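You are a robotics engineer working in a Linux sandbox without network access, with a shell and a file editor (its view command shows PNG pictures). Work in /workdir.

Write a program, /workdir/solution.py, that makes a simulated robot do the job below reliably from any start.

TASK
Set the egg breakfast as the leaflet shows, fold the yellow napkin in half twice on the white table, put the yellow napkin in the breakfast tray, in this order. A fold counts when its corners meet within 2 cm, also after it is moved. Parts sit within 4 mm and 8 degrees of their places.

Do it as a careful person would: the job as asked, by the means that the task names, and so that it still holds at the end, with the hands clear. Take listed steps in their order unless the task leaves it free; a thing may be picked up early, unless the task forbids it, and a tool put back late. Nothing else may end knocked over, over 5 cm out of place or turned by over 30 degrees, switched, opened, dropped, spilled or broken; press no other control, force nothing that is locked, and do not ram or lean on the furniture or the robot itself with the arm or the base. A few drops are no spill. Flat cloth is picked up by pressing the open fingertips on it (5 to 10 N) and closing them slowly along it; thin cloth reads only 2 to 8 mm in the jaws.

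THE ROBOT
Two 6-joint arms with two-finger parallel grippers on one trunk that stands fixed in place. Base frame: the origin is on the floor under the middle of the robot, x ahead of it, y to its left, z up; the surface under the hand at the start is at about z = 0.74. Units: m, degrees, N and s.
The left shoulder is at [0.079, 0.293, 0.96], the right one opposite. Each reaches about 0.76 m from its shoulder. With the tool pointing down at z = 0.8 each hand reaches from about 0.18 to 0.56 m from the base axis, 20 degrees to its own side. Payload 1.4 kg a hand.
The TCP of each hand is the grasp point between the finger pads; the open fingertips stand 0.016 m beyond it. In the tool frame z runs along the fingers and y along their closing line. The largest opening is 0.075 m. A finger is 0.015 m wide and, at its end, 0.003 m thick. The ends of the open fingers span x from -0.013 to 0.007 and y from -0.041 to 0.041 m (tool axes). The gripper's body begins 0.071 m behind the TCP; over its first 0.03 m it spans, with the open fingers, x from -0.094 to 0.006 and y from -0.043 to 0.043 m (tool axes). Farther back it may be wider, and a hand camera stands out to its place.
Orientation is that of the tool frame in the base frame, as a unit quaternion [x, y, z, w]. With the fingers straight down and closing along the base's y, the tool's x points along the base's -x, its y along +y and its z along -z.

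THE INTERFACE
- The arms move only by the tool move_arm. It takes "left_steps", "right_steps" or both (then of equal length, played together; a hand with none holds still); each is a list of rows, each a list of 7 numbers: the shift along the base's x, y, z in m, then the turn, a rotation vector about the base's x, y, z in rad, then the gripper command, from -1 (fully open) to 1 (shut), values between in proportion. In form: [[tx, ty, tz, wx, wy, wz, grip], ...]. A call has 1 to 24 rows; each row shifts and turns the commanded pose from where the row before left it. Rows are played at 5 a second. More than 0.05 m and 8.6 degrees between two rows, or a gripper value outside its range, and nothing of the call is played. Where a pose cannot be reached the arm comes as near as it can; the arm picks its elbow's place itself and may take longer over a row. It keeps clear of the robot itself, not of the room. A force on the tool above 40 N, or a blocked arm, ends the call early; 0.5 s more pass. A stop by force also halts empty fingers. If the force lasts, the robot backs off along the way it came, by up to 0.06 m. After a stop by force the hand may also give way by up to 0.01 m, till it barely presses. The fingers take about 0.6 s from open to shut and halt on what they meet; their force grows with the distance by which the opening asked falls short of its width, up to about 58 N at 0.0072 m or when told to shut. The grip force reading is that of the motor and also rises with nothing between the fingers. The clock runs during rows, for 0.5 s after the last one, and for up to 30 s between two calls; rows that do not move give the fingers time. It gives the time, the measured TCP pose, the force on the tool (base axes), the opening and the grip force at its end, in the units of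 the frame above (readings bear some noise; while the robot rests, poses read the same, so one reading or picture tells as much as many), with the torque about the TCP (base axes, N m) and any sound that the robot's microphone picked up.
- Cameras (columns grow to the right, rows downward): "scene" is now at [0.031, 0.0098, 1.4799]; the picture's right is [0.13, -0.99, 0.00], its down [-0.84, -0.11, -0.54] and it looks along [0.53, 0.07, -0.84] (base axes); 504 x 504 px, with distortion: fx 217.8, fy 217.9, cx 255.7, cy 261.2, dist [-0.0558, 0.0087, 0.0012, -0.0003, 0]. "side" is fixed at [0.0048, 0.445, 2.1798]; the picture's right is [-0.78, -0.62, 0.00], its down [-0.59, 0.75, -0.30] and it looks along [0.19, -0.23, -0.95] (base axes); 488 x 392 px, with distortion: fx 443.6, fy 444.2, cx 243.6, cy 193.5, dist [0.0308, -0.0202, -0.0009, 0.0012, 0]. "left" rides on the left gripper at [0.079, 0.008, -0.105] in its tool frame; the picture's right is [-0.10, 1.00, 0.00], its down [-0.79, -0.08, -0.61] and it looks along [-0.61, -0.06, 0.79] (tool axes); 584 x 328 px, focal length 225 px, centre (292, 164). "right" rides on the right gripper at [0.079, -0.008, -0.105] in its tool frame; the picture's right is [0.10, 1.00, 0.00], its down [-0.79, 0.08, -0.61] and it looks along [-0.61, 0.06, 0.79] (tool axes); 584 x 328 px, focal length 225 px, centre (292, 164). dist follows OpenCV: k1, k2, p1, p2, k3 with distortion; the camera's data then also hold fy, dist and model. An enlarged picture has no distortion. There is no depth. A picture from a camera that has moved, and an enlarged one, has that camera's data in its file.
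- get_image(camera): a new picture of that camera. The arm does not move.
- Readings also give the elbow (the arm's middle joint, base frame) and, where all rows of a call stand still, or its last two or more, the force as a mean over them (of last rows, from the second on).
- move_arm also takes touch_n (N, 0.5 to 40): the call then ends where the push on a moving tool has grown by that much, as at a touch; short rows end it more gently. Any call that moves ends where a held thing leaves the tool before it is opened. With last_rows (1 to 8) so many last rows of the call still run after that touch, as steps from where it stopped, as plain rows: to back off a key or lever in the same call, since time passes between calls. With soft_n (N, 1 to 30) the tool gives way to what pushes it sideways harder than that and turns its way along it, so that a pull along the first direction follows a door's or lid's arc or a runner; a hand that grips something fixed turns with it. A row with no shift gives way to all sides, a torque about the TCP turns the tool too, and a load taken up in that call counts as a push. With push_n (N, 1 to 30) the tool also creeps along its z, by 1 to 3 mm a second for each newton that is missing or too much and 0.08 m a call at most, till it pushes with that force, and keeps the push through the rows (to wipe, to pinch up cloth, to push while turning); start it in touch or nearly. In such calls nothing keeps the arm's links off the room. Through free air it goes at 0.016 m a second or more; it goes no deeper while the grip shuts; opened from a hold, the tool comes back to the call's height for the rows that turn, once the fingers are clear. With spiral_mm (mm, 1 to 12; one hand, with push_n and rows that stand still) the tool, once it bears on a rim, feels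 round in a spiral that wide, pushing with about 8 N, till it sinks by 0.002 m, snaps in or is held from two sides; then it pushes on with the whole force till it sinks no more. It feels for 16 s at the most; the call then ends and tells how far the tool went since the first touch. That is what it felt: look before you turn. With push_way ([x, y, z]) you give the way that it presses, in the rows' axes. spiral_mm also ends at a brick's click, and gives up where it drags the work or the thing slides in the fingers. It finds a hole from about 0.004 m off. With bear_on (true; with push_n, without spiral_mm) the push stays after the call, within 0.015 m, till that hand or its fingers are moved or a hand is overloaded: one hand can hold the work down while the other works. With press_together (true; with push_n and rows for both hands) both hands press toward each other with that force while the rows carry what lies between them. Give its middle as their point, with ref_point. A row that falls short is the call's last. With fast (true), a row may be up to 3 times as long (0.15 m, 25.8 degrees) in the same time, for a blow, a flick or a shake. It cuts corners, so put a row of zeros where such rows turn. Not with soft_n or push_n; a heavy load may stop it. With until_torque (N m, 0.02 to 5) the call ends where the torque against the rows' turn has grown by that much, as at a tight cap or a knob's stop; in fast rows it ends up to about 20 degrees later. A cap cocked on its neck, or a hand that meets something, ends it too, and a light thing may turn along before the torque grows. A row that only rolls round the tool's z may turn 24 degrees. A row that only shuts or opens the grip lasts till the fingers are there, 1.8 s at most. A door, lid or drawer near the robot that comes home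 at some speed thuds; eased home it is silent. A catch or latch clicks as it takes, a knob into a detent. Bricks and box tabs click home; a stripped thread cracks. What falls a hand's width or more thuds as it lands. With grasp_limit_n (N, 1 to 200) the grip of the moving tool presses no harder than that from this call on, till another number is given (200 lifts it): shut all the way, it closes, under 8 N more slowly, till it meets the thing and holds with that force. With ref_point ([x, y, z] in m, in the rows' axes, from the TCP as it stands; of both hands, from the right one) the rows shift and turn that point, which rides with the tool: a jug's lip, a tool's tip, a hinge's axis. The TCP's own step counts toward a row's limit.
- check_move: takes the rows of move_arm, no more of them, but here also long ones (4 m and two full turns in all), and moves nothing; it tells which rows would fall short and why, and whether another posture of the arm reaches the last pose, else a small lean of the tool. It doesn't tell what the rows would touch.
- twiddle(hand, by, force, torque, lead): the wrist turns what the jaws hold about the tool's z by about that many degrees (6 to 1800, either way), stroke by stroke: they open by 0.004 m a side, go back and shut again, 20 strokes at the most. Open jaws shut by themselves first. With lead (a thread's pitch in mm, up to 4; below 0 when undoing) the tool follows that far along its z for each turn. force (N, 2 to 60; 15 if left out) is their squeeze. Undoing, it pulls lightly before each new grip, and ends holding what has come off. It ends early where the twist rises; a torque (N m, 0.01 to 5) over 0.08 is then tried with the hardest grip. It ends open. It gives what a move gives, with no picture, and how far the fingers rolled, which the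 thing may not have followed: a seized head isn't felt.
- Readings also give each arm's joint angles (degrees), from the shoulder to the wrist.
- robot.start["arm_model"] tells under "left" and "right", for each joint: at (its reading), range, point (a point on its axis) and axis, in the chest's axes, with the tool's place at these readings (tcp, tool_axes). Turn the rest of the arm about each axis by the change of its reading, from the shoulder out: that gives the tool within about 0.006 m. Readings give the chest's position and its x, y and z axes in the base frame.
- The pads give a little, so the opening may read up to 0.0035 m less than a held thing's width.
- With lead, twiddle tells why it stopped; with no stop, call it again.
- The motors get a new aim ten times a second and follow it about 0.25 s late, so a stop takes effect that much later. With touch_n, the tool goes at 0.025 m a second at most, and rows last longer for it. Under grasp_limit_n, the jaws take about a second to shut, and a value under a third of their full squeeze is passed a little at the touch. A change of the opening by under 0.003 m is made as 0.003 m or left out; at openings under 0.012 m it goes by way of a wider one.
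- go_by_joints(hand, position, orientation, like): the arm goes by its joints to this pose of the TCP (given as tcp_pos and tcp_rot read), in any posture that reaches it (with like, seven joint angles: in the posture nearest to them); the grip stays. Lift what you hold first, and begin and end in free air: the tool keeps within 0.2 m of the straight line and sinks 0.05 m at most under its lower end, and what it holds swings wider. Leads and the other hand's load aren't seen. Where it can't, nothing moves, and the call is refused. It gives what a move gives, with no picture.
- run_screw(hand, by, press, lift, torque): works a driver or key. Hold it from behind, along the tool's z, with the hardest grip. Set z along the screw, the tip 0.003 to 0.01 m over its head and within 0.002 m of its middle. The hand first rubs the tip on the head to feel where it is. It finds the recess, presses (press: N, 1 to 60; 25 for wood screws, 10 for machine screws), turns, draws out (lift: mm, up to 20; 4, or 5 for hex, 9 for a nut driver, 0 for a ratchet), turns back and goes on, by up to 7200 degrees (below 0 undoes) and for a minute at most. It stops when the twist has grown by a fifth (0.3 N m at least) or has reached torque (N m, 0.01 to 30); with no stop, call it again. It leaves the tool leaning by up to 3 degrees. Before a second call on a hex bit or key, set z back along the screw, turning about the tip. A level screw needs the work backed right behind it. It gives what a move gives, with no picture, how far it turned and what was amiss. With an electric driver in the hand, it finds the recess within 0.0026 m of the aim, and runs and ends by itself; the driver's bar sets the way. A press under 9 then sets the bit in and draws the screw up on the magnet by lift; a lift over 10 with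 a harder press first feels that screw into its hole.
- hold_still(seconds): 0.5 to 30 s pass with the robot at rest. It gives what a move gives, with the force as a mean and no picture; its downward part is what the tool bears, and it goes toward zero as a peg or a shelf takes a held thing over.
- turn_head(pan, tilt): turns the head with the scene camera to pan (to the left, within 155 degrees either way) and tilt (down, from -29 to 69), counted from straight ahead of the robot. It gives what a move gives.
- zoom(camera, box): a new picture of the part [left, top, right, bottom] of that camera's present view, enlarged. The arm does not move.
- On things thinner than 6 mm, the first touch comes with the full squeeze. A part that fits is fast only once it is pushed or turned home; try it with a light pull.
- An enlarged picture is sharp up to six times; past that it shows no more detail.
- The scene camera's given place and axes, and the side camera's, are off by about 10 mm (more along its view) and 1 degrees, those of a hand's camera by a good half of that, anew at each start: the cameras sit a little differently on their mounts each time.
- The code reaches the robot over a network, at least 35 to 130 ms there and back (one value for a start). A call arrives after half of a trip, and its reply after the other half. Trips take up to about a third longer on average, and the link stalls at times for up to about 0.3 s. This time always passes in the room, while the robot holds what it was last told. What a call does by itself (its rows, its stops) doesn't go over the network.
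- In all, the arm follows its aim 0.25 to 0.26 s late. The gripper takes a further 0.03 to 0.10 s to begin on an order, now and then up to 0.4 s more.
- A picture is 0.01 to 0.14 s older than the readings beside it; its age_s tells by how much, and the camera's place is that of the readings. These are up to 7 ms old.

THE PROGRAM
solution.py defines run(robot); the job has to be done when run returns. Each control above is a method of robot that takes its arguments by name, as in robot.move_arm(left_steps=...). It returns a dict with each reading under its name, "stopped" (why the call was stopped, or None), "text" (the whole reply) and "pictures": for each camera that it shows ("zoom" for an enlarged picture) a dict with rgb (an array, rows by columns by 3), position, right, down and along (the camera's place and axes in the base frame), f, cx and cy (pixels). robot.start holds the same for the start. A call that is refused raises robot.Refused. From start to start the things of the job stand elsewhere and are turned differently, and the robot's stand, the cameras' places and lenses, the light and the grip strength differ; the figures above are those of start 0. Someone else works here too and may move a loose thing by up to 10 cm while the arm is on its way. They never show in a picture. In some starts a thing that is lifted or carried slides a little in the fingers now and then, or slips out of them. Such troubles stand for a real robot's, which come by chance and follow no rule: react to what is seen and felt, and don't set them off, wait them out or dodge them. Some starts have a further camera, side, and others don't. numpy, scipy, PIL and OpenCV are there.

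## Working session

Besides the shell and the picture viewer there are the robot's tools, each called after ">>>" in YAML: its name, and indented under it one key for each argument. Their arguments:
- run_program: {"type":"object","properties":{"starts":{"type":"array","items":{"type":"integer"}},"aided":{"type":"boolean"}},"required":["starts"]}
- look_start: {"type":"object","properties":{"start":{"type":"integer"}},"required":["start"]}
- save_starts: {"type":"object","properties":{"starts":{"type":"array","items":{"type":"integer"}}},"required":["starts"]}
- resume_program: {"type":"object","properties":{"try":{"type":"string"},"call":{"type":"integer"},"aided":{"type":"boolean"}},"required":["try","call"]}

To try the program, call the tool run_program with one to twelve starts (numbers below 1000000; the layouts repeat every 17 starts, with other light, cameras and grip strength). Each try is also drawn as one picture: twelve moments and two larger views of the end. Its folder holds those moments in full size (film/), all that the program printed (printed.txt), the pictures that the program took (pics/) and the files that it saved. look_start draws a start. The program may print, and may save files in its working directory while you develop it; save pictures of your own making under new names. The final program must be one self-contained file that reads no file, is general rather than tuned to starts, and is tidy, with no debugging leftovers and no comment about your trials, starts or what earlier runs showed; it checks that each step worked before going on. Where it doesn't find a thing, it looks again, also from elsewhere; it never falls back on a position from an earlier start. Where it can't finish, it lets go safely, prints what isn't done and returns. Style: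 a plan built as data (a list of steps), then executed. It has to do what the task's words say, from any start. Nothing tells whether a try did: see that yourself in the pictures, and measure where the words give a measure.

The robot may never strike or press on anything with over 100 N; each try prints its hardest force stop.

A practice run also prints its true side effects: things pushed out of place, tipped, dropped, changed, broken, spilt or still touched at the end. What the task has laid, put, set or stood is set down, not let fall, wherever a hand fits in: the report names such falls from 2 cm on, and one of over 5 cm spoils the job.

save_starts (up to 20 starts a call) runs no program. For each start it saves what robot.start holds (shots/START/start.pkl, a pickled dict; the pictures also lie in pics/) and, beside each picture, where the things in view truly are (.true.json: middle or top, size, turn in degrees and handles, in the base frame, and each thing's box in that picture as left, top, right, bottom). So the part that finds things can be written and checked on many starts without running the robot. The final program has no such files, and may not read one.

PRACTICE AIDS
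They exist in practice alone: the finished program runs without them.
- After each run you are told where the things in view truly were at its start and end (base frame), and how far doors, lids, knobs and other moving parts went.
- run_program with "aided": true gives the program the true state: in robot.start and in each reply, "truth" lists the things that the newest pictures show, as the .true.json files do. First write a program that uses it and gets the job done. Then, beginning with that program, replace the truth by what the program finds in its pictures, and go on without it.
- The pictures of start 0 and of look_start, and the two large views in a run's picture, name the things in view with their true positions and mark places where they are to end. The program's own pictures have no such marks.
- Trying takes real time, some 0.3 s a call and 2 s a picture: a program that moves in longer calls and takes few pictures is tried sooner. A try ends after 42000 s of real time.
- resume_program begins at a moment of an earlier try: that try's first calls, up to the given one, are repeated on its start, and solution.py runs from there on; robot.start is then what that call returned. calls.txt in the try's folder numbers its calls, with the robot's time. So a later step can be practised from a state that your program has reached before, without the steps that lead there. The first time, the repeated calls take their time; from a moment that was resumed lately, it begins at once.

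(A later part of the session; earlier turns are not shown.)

```bash
cd /workdir && for s in 1 3 5 6 7 8 9 10 12 14 16 2; do echo "== $s"; grep -E "\] (site|FLAP|no stance|trouble)" runs/018_start$s/log.txt | sed -E 's/^\[[^]]*\] //; s/ z[0-9.]+ F.* gap/ gap/' | paste - - ; done
```

```text
== 1
site 0 diag	FLAP ell 0.045 lean 25 tilt 0 J0 gap 0.0
site 1 edge	FLAP ell 0.03 lean 12 tilt 0 J0 gap 0.0
site 2 edge	FLAP ell 0.06 lean 36 tilt 0 J0 gap 0.0
site 3 edge	FLAP ell 0.03 lean 25 tilt 0 J0 gap 0.0
== 3
site 0 edge	FLAP ell 0.045 lean 12 tilt 0 J0 gap 0.0
site 1 edge	FLAP ell 0.03 lean 36 tilt 0 J0 gap 0.0
site 2 edge	FLAP ell 0.045 lean 25 tilt 0 J0 gap 0.0
site 3 edge	FLAP ell 0.03 lean 12 tilt 0 J0 gap 0.0
== 5
site 0 diag	FLAP ell 0.045 lean 36 tilt 0 J0 gap 0.0
site 1 diag	FLAP ell 0.06 lean 25 tilt 0 J0 gap 0.0
site 2 edge	FLAP ell 0.045 lean 12 tilt 0 J0 gap 1.5
site 3 edge	FLAP ell 0.03 lean 36 tilt 0 J0 gap 0.0
== 6
site 0 edge	FLAP ell 0.03 lean 25 tilt 0 J0 gap 0.0
site 1 diag	FLAP ell 0.06 lean 12 tilt 0 J0 gap 0.0
site 2 edge	FLAP ell 0.045 lean 36 tilt 0 J0 gap 0.0
site 3 edge	FLAP ell 0.06 lean 25 tilt 0 J0 gap 0.0
== 7
site 0 diag	FLAP ell 0.03 lean 12 tilt 0 J0 gap 0.0
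site 1 edge	FLAP ell 0.06 lean 36 tilt -5 J0 gap 0.0
site 2 edge	FLAP ell 0.03 lean 25 tilt 0 J0 gap 0.0
site 3 edge	FLAP ell 0.06 lean 12 tilt 0 J0 gap 0.0
== 8
site 0 edge	FLAP ell 0.03 lean 36 tilt 10 J1 gap 0.0
site 1 edge	FLAP ell 0.045 lean 25 tilt 0 J0 gap 0.0
site 2 edge	FLAP ell 0.03 lean 12 tilt 0 J0 gap 0.0
site 3 edge	FLAP ell 0.06 lean 36 tilt 0 J0 gap 0.0
== 9
site 0 diag	FLAP ell 0.06 lean 25 tilt 0 J0 gap 0.0
site 1 diag	FLAP ell 0.045 lean 12 tilt 0 J0 gap 0.0
site 2 edge	FLAP ell 0.03 lean 36 tilt 20 J7 gap 0.0
site 3 edge	FLAP ell 0.045 lean 25 tilt 5 J0 gap 0.0
== 10
site 0 edge	FLAP ell 0.06 lean 12 tilt 10 J1 gap 0.0
site 1 diag	FLAP ell 0.045 lean 36 tilt 0 J0 gap 0.0
site 2 edge	FLAP ell 0.06 lean 25 tilt 10 J1 gap 0.0
site 3 edge	FLAP ell 0.045 lean 12 tilt 25 J6 gap 0.0
== 12
site 0 diag	FLAP ell 0.06 lean 36 tilt 0 J0 gap 0.0
site 1 edge	FLAP ell 0.03 lean 25 tilt 0 J0 gap 0.0
site 2 edge	FLAP ell 0.06 lean 12 tilt 0 J0 gap 0.0
site 3 edge	FLAP ell 0.045 lean 36 tilt -5 J3 gap 0.0
== 14
site 0 edge	FLAP ell 0.045 lean 25 tilt 5 J0 gap 0.0
site 1 edge	FLAP ell 0.03 lean 12 tilt 0 J0 gap 0.0
site 2 edge	FLAP ell 0.06 lean 36 tilt 5 J1 gap 0.0
site 3 edge	FLAP ell 0.03 lean 25 tilt 5 J1 gap 0.0
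== 16
site 0 diag	FLAP ell 0.045 lean 12 tilt 0 J0 gap 0.0
site 1 diag	FLAP ell 0.03 lean 36 tilt 0 J0 gap 0.0
site 2 edge	FLAP ell 0.045 lean 25 tilt 0 J0 gap 0.0
site 3 edge	FLAP ell 0.03 lean 12 tilt 10 J1 gap 0.0
== 2
site 0 edge	FLAP ell 0.045 lean 36 tilt 30 J10 gap 0.0
site 1 diag	FLAP ell 0.06 lean 25 tilt 0 J0 gap 0.0
site 2 edge	FLAP ell 0.045 lean 12 tilt 0 J0 gap 0.0
site 3 edge	no stance 31
```

```bash
cd /workdir; cat tmp/z.py | head -30; python3 tmp/z.py 018 0.6 6 1:0:18 && ls runs/018_start1/pics | head -40
```

```text
import sys,glob,cv2,numpy as np
# z.py run scale cols starts... : all scene zooms after the first
run,scale,cols=sys.argv[1],float(sys.argv[2]),int(sys.argv[3]); ims=[]
for s in sys.argv[4:]:
    s,_,sel=s.partition(':')
    F=sorted(glob.glob(f'runs/{run}_start{s}/pics/*zoom.png'))[1:]
    if sel: F=eval(f'F[{sel}]') if ':' in sel else [F[int(k)] for k in sel.split(',')]
    for f in F:
        im=cv2.resize(cv2.imread(f),None,fx=scale,fy=scale,interpolation=cv2.INTER_AREA); cv2.putText(im,s+'/'+f.split('/')[-1][:3],(2,12),0,.45,(0,0,255),1); ims.append(im)
h=max(i.shape[0] for i in ims); w=max(i.shape[1] for i in ims); M=np.zeros((-(-len(ims)//cols)*h,cols*w,3),np.uint8)
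for k,i in enumerate(ims): M[k//cols*h:k//cols*h+i.shape[0],k%cols*w:k%cols*w+i.shape[1]]=i
cv2.imwrite('tmp/m.png',M)
000_left.json
000_left.png
000_right.json
000_right.png
000_scene.json
000_scene.png
000_side.json
000_side.png
004_zoom.json
004_zoom.png
008_left.json
008_left.png
010_left.json
010_left.png
013_left.json
013_left.png
019_zoom.json
019_zoom.png
021_zoom.json
021_zoom.png
024_zoom.json
024_zoom.png
027_zoom.json
027_zoom.png
032_zoom.json
032_zoom.png
040_zoom.json
040_zoom.png
043_zoom.json
043_zoom.png
045_zoom.json
045_zoom.png
048_zoom.json
048_zoom.png
053_zoom.json
053_zoom.png
064_zoom.json
064_zoom.png
066_zoom.json
066_zoom.png
```

View /workdir/tmp/m.png

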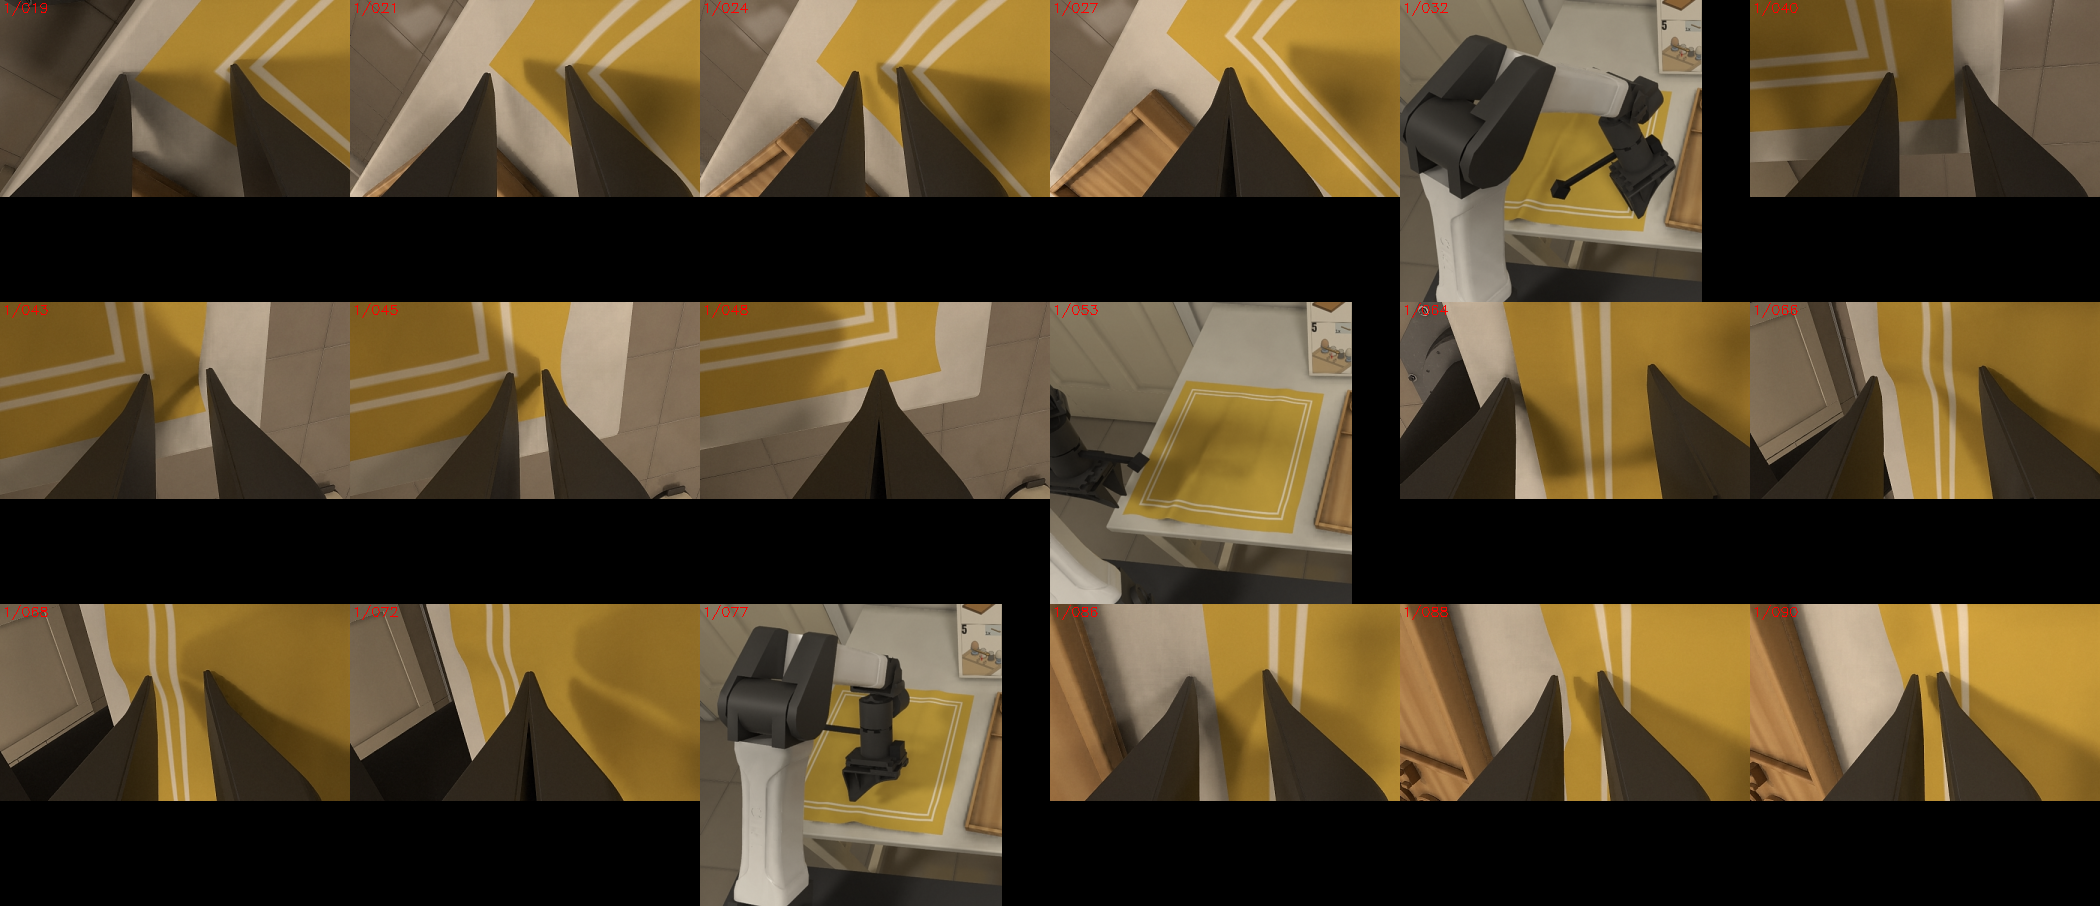

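```bash
cd /workdir && for s in 1 3 5 6 7 8 9 10 12 14 16 2; do echo -n "$s: "; grep -E "after" runs/018_start$s/log.txt | awk '{printf "%s ", $NF}'; echo; done; python3 - <<'E'
import glob,cv2,numpy as np
ims=[]
for s in [1,3,5,6,7,8,9,10,12,14,16,2]:
    F=sorted(glob.glob(f'runs/018_start{s}/pics/*zoom.png')); im=cv2.imread(F[0]); g=im.astype(float).mean(2); 
    g=g/cv2.GaussianBlur(g,(0,0),14); ims.append(cv2.resize(np.clip(128+(cv2.GaussianBlur(g,(0,0),1.5)-1)*1200,0,255).astype(np.uint8),None,fx=.6,fy=.6,interpolation=cv2.INTER_AREA))
cv2.imwrite('tmp/m.png',np.vstack([np.hstack(ims[:6]),np.hstack(ims[6:])]))
E
```

```text
1: 0.759 0.755 0.75 0.75 
3: 0.75 0.749 0.751 0.752 
5: 0.757 0.758 0.767 0.767 
6: 0.757 0.753 0.754 0.753 
7: 0.758 0.746 0.748 0.748 
8: 0.746 0.747 0.747 0.749 
9: 0.759 0.758 0.749 0.751 
10: 0.753 0.751 0.75 0.75 
12: 0.759 0.751 0.751 0.751 
14: 0.75 0.749 0.755 0.754 
16: 0.758 0.753 0.752 0.752 
2: 0.751 0.755 0.755 
```

View /workdir/tmp/m.png

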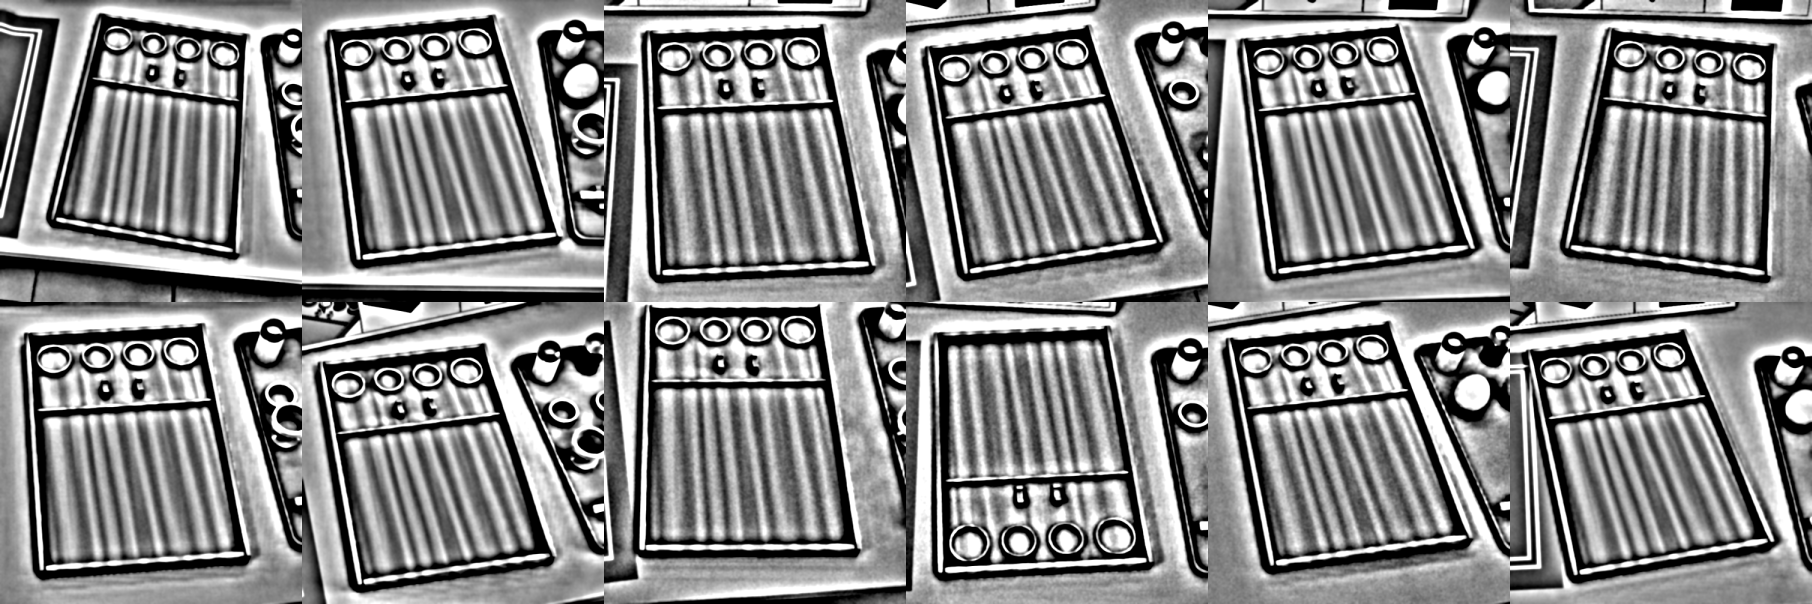

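```bash
cd /workdir && python3 - <<'E'
import glob,cv2,numpy as np
ims=[]
for s in [1,5,7,9,12,16]:
    F=sorted(glob.glob(f'runs/018_start{s}/pics/*zoom.png')); im=cv2.imread(F[5]); ims.append(cv2.resize(im,None,fx=1.3,fy=1.3))
cv2.imwrite('tmp/m.png',np.vstack([np.hstack(ims[:3]),np.hstack(ims[3:])]))
E
```

```text
(no output)
```

View /workdir/tmp/m.png

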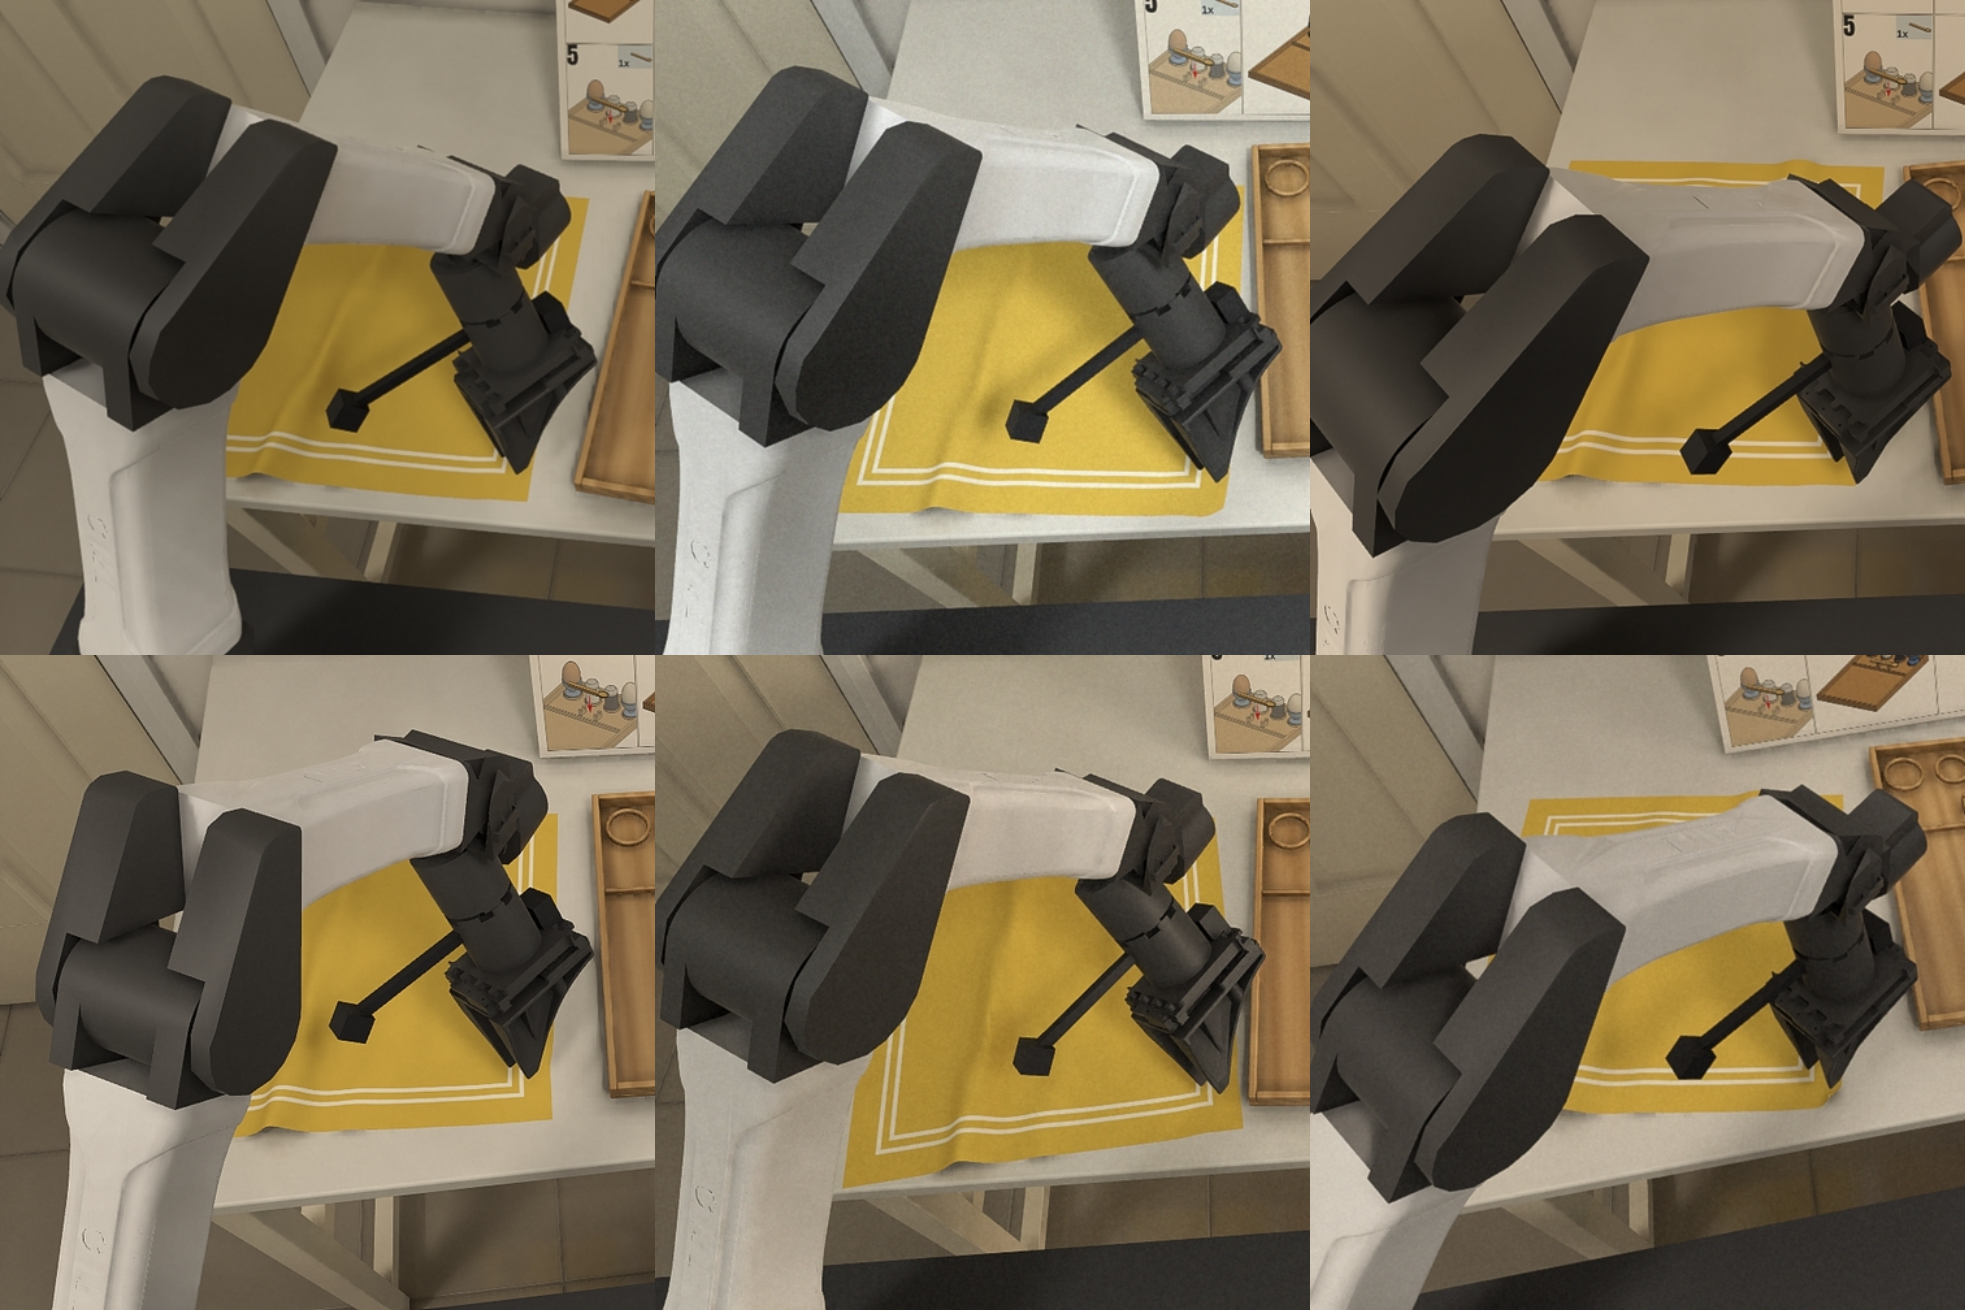

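```bash
cd /workdir; cat src/p1_math.py src/p4_robot.py
```

```text
"""Sets the egg breakfast, folds the napkin twice and lays it in the tray.

Everything is found by fitting the outlines of known shapes to camera pictures.  Poses are 4 x 4
matrices in the base frame; lengths are metres and angles radians, unless a name says degrees.
"""
import cv2
import numpy as np
from scipy.ndimage import maximum_filter, uniform_filter1d
from scipy.spatial.transform import Rotation

MM = 1e-3
DEG = np.pi / 180
TABLE = 0.74
X, Y, Z = np.eye(3)


class Trouble(Exception):
    """A step didn't go as planned."""


# ---------------------------------------------------------------- geometry

def unit(v):
    v = np.asarray(v, float)
    return v / (np.linalg.norm(v, axis=-1, keepdims=True) + 1e-12)


def norm(v):
    return float(np.linalg.norm(v))


def wrap(angle):
    return (angle + np.pi) % (2 * np.pi) - np.pi


def heading(v):
    return float(np.arctan2(v[1], v[0]))


def rot(vector):
    return cv2.Rodrigues(np.asarray(vector, float))[0]


def rotvec(matrix):
    return Rotation.from_matrix(matrix[:3, :3]).as_rotvec()


def pose(position=(0, 0, 0), rotation=None):
    T = np.eye(4)
    T[:3, 3] = position
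    if rotation is not None:
        T[:3, :3] = rotation
    return T


def inv(T):
    return pose(-T[:3, :3].T @ T[:3, 3], T[:3, :3].T)


def apply(T, points):
    return np.asarray(points) @ T[:3, :3].T + T[:3, 3]


def shifted(T, by):
    return pose(T[:3, 3] + by, T[:3, :3])


def nudge(x, pivot):
    """The motion that turns by x[3:] about the pivot and then shifts by x[:3]."""
    R = rot(x[3:])
    return pose(pivot + x[:3] - R @ pivot, R)


def motion(T, pivot):
    """The inverse of nudge."""
    return np.r_[apply(T, pivot) - pivot, rotvec(T)]


def blend(A, B, share):
    return nudge(share * motion(B @ inv(A), A[:3, 3]), A[:3, 3]) @ A


def spread(shift, turn):
    """The covariance of a pose from its standard deviations."""
    return np.diag(np.r_[np.ones(3) * shift, np.ones(3) * turn] ** 2)


def pointing(yaw, tilt=0.0, lean=0.0):
    """A tool rotation: fingers down, tipped towards the heading yaw by tilt and to its left by lean."""
    return rot(yaw * Z) @ rot(lean * X) @ rot(-tilt * Y) @ np.diag([-1.0, 1.0, -1.0])


def segment(a, b, n):
    """Points along a straight edge, each with the step to the next."""
    a, b = np.asarray(a, float), np.asarray(b, float)
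    return np.c_[a + (np.arange(n)[:, None] + 0.5) / n * (b - a), np.tile((b - a) / n, (n, 1))]


def circle(centre, radius, n):
    """Points and steps round a level circle, anticlockwise."""
    a = np.arange(n) * 2 * np.pi / n
    c, s = np.cos(a), np.sin(a)
    return np.c_[centre + radius * np.c_[c, s, 0 * a], a[1] * radius * np.c_[-s, c, 0 * a]]


def backwards(edges):
    return edges * [1, 1, 1, -1, -1, -1]



def box(x0, x1, y0, y1, z0=TABLE, z1=TABLE):
    return np.array([[x, y, z] for x in (x0, x1) for y in (y0, y1) for z in (z0, z1)])


def outside(points, low, high):
    """The signed distances of points from a box."""
    d = np.maximum(low - points, points - high)
    return np.linalg.norm(np.maximum(d, 0), axis=-1) + np.minimum(d.max(-1), 0)

# ---------------------------------------------------------------- the robot

OPEN = 75 * MM
TIP = 16 * MM * Z


class Arm:
    """One arm's kinematics and readings, and the aim that its soft joints need to reach a pose."""
    UPPER, FORE, WRIST, HAND = 0.264, np.array([0.245, 0, 0.06]), 0.074, np.array([0.044, 0, 0.1664])
    FLANGE = np.array([[0, 0, 1.0], [0, 1, 0], [-1, 0, 0]])
    LOW, HIGH = np.radians([[-140, -85, 24, -86, -86, -115], [140, 114, 165, 86, 86, 115]])
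    FRICTION = np.radians([0.3, 0.85, 0.6, 0.5, 0.35, 0.4])
    STIFFNESS = np.array([80, 80, 80, 10, 10, 10])
    SHELL = MM * np.array([[-44, 0, -125, 38], [86, -8, -114, 17], [60, -8, -110, 8], [35, -8, -105, 8]] +
                          [[x, y, -91, 20] for x in (-12, -44, -76) for y in (-36, 0, 36)])
    FINGER = MM * np.array([[5, 1.5, 14, 2], [-3, 1.5, 14, 2], [4, 3, 3, 3.5], [-12, 3, 4, 3.5], [2, 4, -10, 5],
                            [-12, 4, -10, 5], [-26, 4, -10, 5], [-1, 8, -26, 8], [-22, 8, -26, 8], [-42, 7, -27, 7],
                            [-5, 12, -48, 12], [-32, 12, -48, 12], [-62, 11, -49, 11], [-80, 11, -62, 11]])
    BACKLASH = np.radians([0.18, 0, 0, 0.05, 0.07, 0.1])

    def __init__(self, side, start):
        self.side, self.sign = side, 1 if side == 'left' else -1
        self.base = np.array(start['chest position']) + [0.06, 0.3 * self.sign, 0]
        self.errors = np.zeros(15)
        self.read(start)
        self.aim, self.goal, self.way, self.opening = self.forward(self.q), self.q, np.zeros(6), OPEN
        self.push = np.zeros(3)
        self.lag = np.c_[np.zeros(6), self.FRICTION]
        self.doubt = np.array([np.diag([f, f / 4]) ** 2 for f in self.FRICTION])
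        self.mount = inv(self.aim) @ Picture.placed(start['pictures'][side])

    def read(self, reply):
        turn = Rotation.from_quat(reply[self.side + '_tcp_rot']).as_matrix()
        self.q = self.inverse(pose(reply[self.side + '_tcp_pos'], turn))
        self.gap = reply[self.side + '_finger_gap']
        self.force = np.array(reply[self.side + '_wrist_force'])

    def links(self, q):
        """The places of the elbow, of the wrist's two joints and of its motor, and the tool's pose."""
        plane = rot(q[0] * Z)
        elbow = self.base + plane @ (0.02 * X + self.UPPER * rot(q[1] * Y) @ Z)
        knuckle = elbow + plane @ rot((q[1] + q[2] - np.pi / 2) * Y) @ self.FORE
        hand = plane @ rot((q[1] + q[2] + q[3] - np.pi / 2) * Y)
        wrist = knuckle + self.WRIST * hand[:, 0]
        R = hand @ rot(q[4] * Z) @ rot(q[5] * X) @ self.FLANGE
        return elbow, knuckle, wrist, wrist + 0.065 * hand[:, 2], pose(wrist + R @ self.HAND, R)

    def forward(self, q):
        return self.links(q)[-1]

    def spheres(self, T, opening):
        """Centres and radii of spheres that make up the arm with its tool at T, the fingers last."""
        elbow, knuckle, wrist, motor, _ = self.links(self.inverse(T))
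        shares = np.linspace(0, 1, 7)[:, None]
        crook = elbow + 0.3 * rot(0.5 * unit(np.cross(knuckle - elbow, elbow - self.base))) @ (knuckle - elbow)
        links = np.vstack([self.base + shares * (elbow - self.base), crook + shares * (knuckle - crook), wrist, motor])
        radii = np.array([60, 45, 40, 40, 40, 48, 55, 52, 46, 40, 40, 40, 42, 44, 42, 44]) * MM
        hand = np.vstack([self.SHELL * [1, -self.sign, 1, 1]] +
                         [(self.FINGER + [0, opening / 2, 0, 0]) * [1, side, 1, 1] for side in (-1, 1)])
        return np.vstack([links, apply(T, hand[:, :3])]), np.r_[radii, hand[:, 3]]

    def guard(self, T):
        """How far the arm stays from the room that the robot keeps free round its deck, mast and shoulder."""
        centres, radii = self.spheres(T, OPEN)
        radii[[13, 17]] += 10 * MM
        radii[-2 * len(self.FINGER):] += 12 * MM
        centres, radii = centres[9:], radii[9:]
        deck = outside(centres, [-1, -0.427, 0.788], [0.16, 0.427, 0.848])
        mast = np.hypot(centres[:, 0] + 0.038, centres[:, 1]) - 0.02
        shoulder = np.linalg.norm(np.maximum(centres - self.base, [-1, -1, 0]), axis=1) - 0.056
        return float((np.min([deck, mast, shoulder], axis=0) - radii).min())

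    def inverse(self, T):
        """The joint angles for a pose; beyond the arm's reach the elbow is under its limit."""
        wrist = apply(T, -self.HAND) - self.base
        swing = heading(wrist)
        M = rot(-swing * Z) @ T[:3, :3] @ self.FLANGE.T
        pitch = np.arctan2(-M[2, 0], M[0, 0])
        out = np.hypot(wrist[0], wrist[1]) - 0.02 - self.WRIST * np.cos(pitch)
        up = wrist[2] + self.WRIST * np.sin(pitch)
        fore = norm(self.FORE)
        cosine = (out ** 2 + up ** 2 - self.UPPER ** 2 - fore ** 2) / (2 * self.UPPER * fore)
        bend = np.arccos(max(cosine, -1)) if cosine < 1 else -np.sqrt(2 * cosine - 2)
        shoulder = np.arctan2(out, up) - np.arctan2(fore * np.sin(bend), self.UPPER + fore * np.cos(bend))
        elbow = bend + np.arctan2(self.FORE[2], self.FORE[0])
        return np.array([swing, shoulder, elbow, wrap(pitch + np.pi / 2 - shoulder - elbow),
                         np.arcsin(np.clip(M[1, 0], -1, 1)), np.arctan2(-M[1, 2], M[1, 1])])

    def slip(self, q, errors):
        """How far the links stand from the motors' angles: by a fixed offset and by their weight."""
        upper, fore, hand = np.sin(q[1]), np.sin(q[1] + q[2] - 0.24), np.sin(q[1] + q[2] + q[3])
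        return errors[:6] + np.r_[0, errors[6:9] * [upper + 0.6 * fore, fore + 0.4 * hand, hand], 0, 0]

    def true(self, q, errors):
        """Where the tool truly is at these motor angles, given the errors of the joints and the base."""
        return nudge(errors[9:], self.base) @ self.forward(q + self.slip(q, errors) - self.way * self.BACKLASH)

    @property
    def pose(self):
        return self.true(self.q, self.errors)

    @property
    def target(self):
        """The true pose that the tool was last sent to."""
        return self.true(self.goal, self.errors)

    def joints(self, T):
        """The motor angles that bring the tool truly to a pose."""
        q = self.inverse(inv(nudge(self.errors[9:], self.base)) @ T)
        return q - self.slip(q - self.errors[:6], self.errors) + self.way * self.BACKLASH

    def margin(self, T):
        """How far the joints stay from their limits at a pose; below zero it is out of reach."""
        q = self.joints(T)
        return float(np.minimum(q - self.LOW, self.HIGH - q).min())

    def line(self, T, speed=0.12, start=None):
        """Poses, one for each row, that ease along the straight line to T."""
        start = self.target if start is None else start
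        step = motion(T @ inv(start), start[:3, 3])
        return [blend(start, T, s) for s in eased(max(norm(step[:3]), 0.25 * norm(step[3:])), speed)]

    def sweep(self, T, speed=0.18, rise=0.0):
        """Poses that ease to T by an even turn of all joints, with the shoulder raised on the way."""
        a, b = self.inverse(self.target), self.inverse(T)
        length = max(norm(T[:3, 3] - self.target[:3, 3]), np.abs((b - a) * [0.45, 0.4, 0.35, 0.25, 0.25, 0.25]).max())
        return [self.forward(a + s * (b - a) - rise * (1 - (2 * s - 1) ** 4) * np.eye(6)[1])
                for s in eased(length + 0.6 * rise, speed)]

    def aim_at(self, T):
        """The pose to command: each joint is aimed past its goal by as much as it trails."""
        step = self.joints(T) - self.goal
        self.way = np.where(np.abs(step) > 0.04 * DEG, np.sign(step), self.way)
        self.goal = np.where(np.abs(step) > 0.04 * DEG, self.joints(T), self.goal)
        return self.forward(self.goal + self.lag[:, 0] + self.way * self.lag[:, 1] + self.give(self.goal))

    def give(self, q):
        """How far the joints give way when the fingertips exert the push."""
        if not self.push.any():
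            return np.zeros(6)
        tips = np.array([apply(self.forward(q + step), TIP) for step in 1e-5 * np.eye(7, 6)])
        return (tips[:6] - tips[6]) / 1e-5 @ self.push / self.STIFFNESS

    def learn(self, before):
        """Updates the joints' lags after a free move from the angles `before`."""
        trailing = self.inverse(self.aim) - self.q
        travel = norm(self.q - before)
        for j, way in enumerate(self.way):
            self.doubt[j] += np.diag([0.3, 0.15]) ** 2 * self.FRICTION[j] ** 2 * (0.05 + min(travel, 1))
            h = np.array([1, way])
            noise = 0.06 * DEG if way else self.FRICTION[j]
            gain = self.doubt[j] @ h / (h @ self.doubt[j] @ h + noise ** 2)
            self.lag[j] += gain * (trailing[j] - h @ self.lag[j])
            self.doubt[j] -= np.outer(gain, h @ self.doubt[j])
        self.lag[:, 1] = np.clip(self.lag[:, 1], 0.3 * self.FRICTION, 2.5 * self.FRICTION)

    def lose_track(self):
        """Guesses the command after the robot has changed it by itself."""
        self.goal = self.q
        self.aim = self.forward(self.q + self.way * self.lag[:, 1])
        self.lag[:, 0] = 0
        self.doubt[:, 0, 0] += (2 * self.FRICTION) ** 2


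def eased(length, speed):
    """The shares of a way that are done after each row, with a soft start and end."""
    n = max(1, int(np.ceil(5 * length / speed + min(2.0, length / (3 * MM)) - 1)))
    rates = np.minimum(np.minimum(np.arange(n) + 1, n - np.arange(n)), 2.5)
    return np.cumsum(rates) / rates.sum()


def grip_command(opening):
    return float(np.clip(1 - 2 * opening / OPEN, -1, 1))


class Body:
    """Both arms and the cameras."""

    def __init__(self, robot):
        self.robot = robot
        self.left, self.right = self.arms = [Arm(side, robot.start) for side in ('left', 'right')]
        self.lenses = dict(robot.start['pictures'])

    def call(self, control, **arguments):
        reply = getattr(self.robot, control)(**arguments)
        for arm in self.arms:
            arm.read(reply)
        return reply

    def play(self, aims, openings=None, **options):
        """Commands the aims, a list of poses for each arm, row by row.  Returns the last reply."""
        rows = {arm: [] for arm in aims}
        for k in range(max(map(len, aims.values()))):
            steps = {}
            for arm, path in aims.items():
                aim = path[min(k, len(path) - 1)]
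                steps[arm], arm.aim = motion(aim @ inv(arm.aim), arm.aim[:3, 3]), aim
                if openings and arm in openings:
                    arm.opening = openings[arm][min(k, len(openings[arm]) - 1)]
            parts = 1 + int(max(max(norm(s[:3]) / 0.049, norm(s[3:]) / (8.4 * DEG)) for s in steps.values()))
            for arm, step in steps.items():
                rows[arm] += [[*(step / parts).tolist(), grip_command(arm.opening)]] * parts
        count = len(next(iter(rows.values())))
        size = int(np.ceil(count / np.ceil(count / 24)))
        for k in range(0, count, size):
            reply = self.call('move_arm', **{arm.side + '_steps': r[k:k + size] for arm, r in rows.items()}, **options)
            short = "robot's body" in reply['text']
            if reply['stopped'] or short:
                break
        if reply['stopped'] or short:
            for arm in aims:
                arm.lose_track()
        if short:
            raise Trouble('an arm came too near the robot itself')
        return reply

    def move(self, paths, openings=None, rest=0, free=True, **options):
        """Takes the tools along true poses.  Only a move through free air teaches the joints' lags."""
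        before = {arm: arm.q for arm in paths}
        for arm, path in paths.items():
            if arm.margin(path[-1]) < -1.5 * DEG:
                raise Trouble(f'the {arm.side} arm cannot reach there')
        aims = {arm: [arm.aim_at(T) for T in path + path[-1:] * rest] for arm, path in paths.items()}
        reply = self.play(aims, openings, **options)
        if reply['stopped'] and free:
            raise Trouble('a move was stopped: ' + str(reply['stopped']))
        for arm in paths:
            if free:
                arm.learn(before[arm])
        return reply

    def settle(self, targets, within=0.6 * MM, tries=4):
        """Corrects the tools until they rest at their targets."""
        for _ in range(tries):
            off = {arm: T for arm, T in targets.items() if norm(arm.pose[:3, 3] - T[:3, 3]) > within}
            if not off:
                break
            for arm in off:
                arm.goal = arm.q
            self.move({arm: [T] for arm, T in off.items()}, rest=1)

    def grip(self, arm, opening, rows=1, **options):
        """Changes the opening evenly over so many rows."""
        openings = np.linspace(min(arm.opening, OPEN), opening, rows + 1)[1:]
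        return self.play({arm: [arm.aim] * rows}, {arm: openings}, **options)

    def picture(self, camera, box=None):
        """The camera's whole picture, or an enlarged part of it."""
        if box is None:
            return Picture(self.robot.get_image(camera=camera)['pictures'][camera])
        return Picture(self.robot.zoom(camera=camera, box=[int(round(v)) for v in box])['pictures']['zoom'])
```

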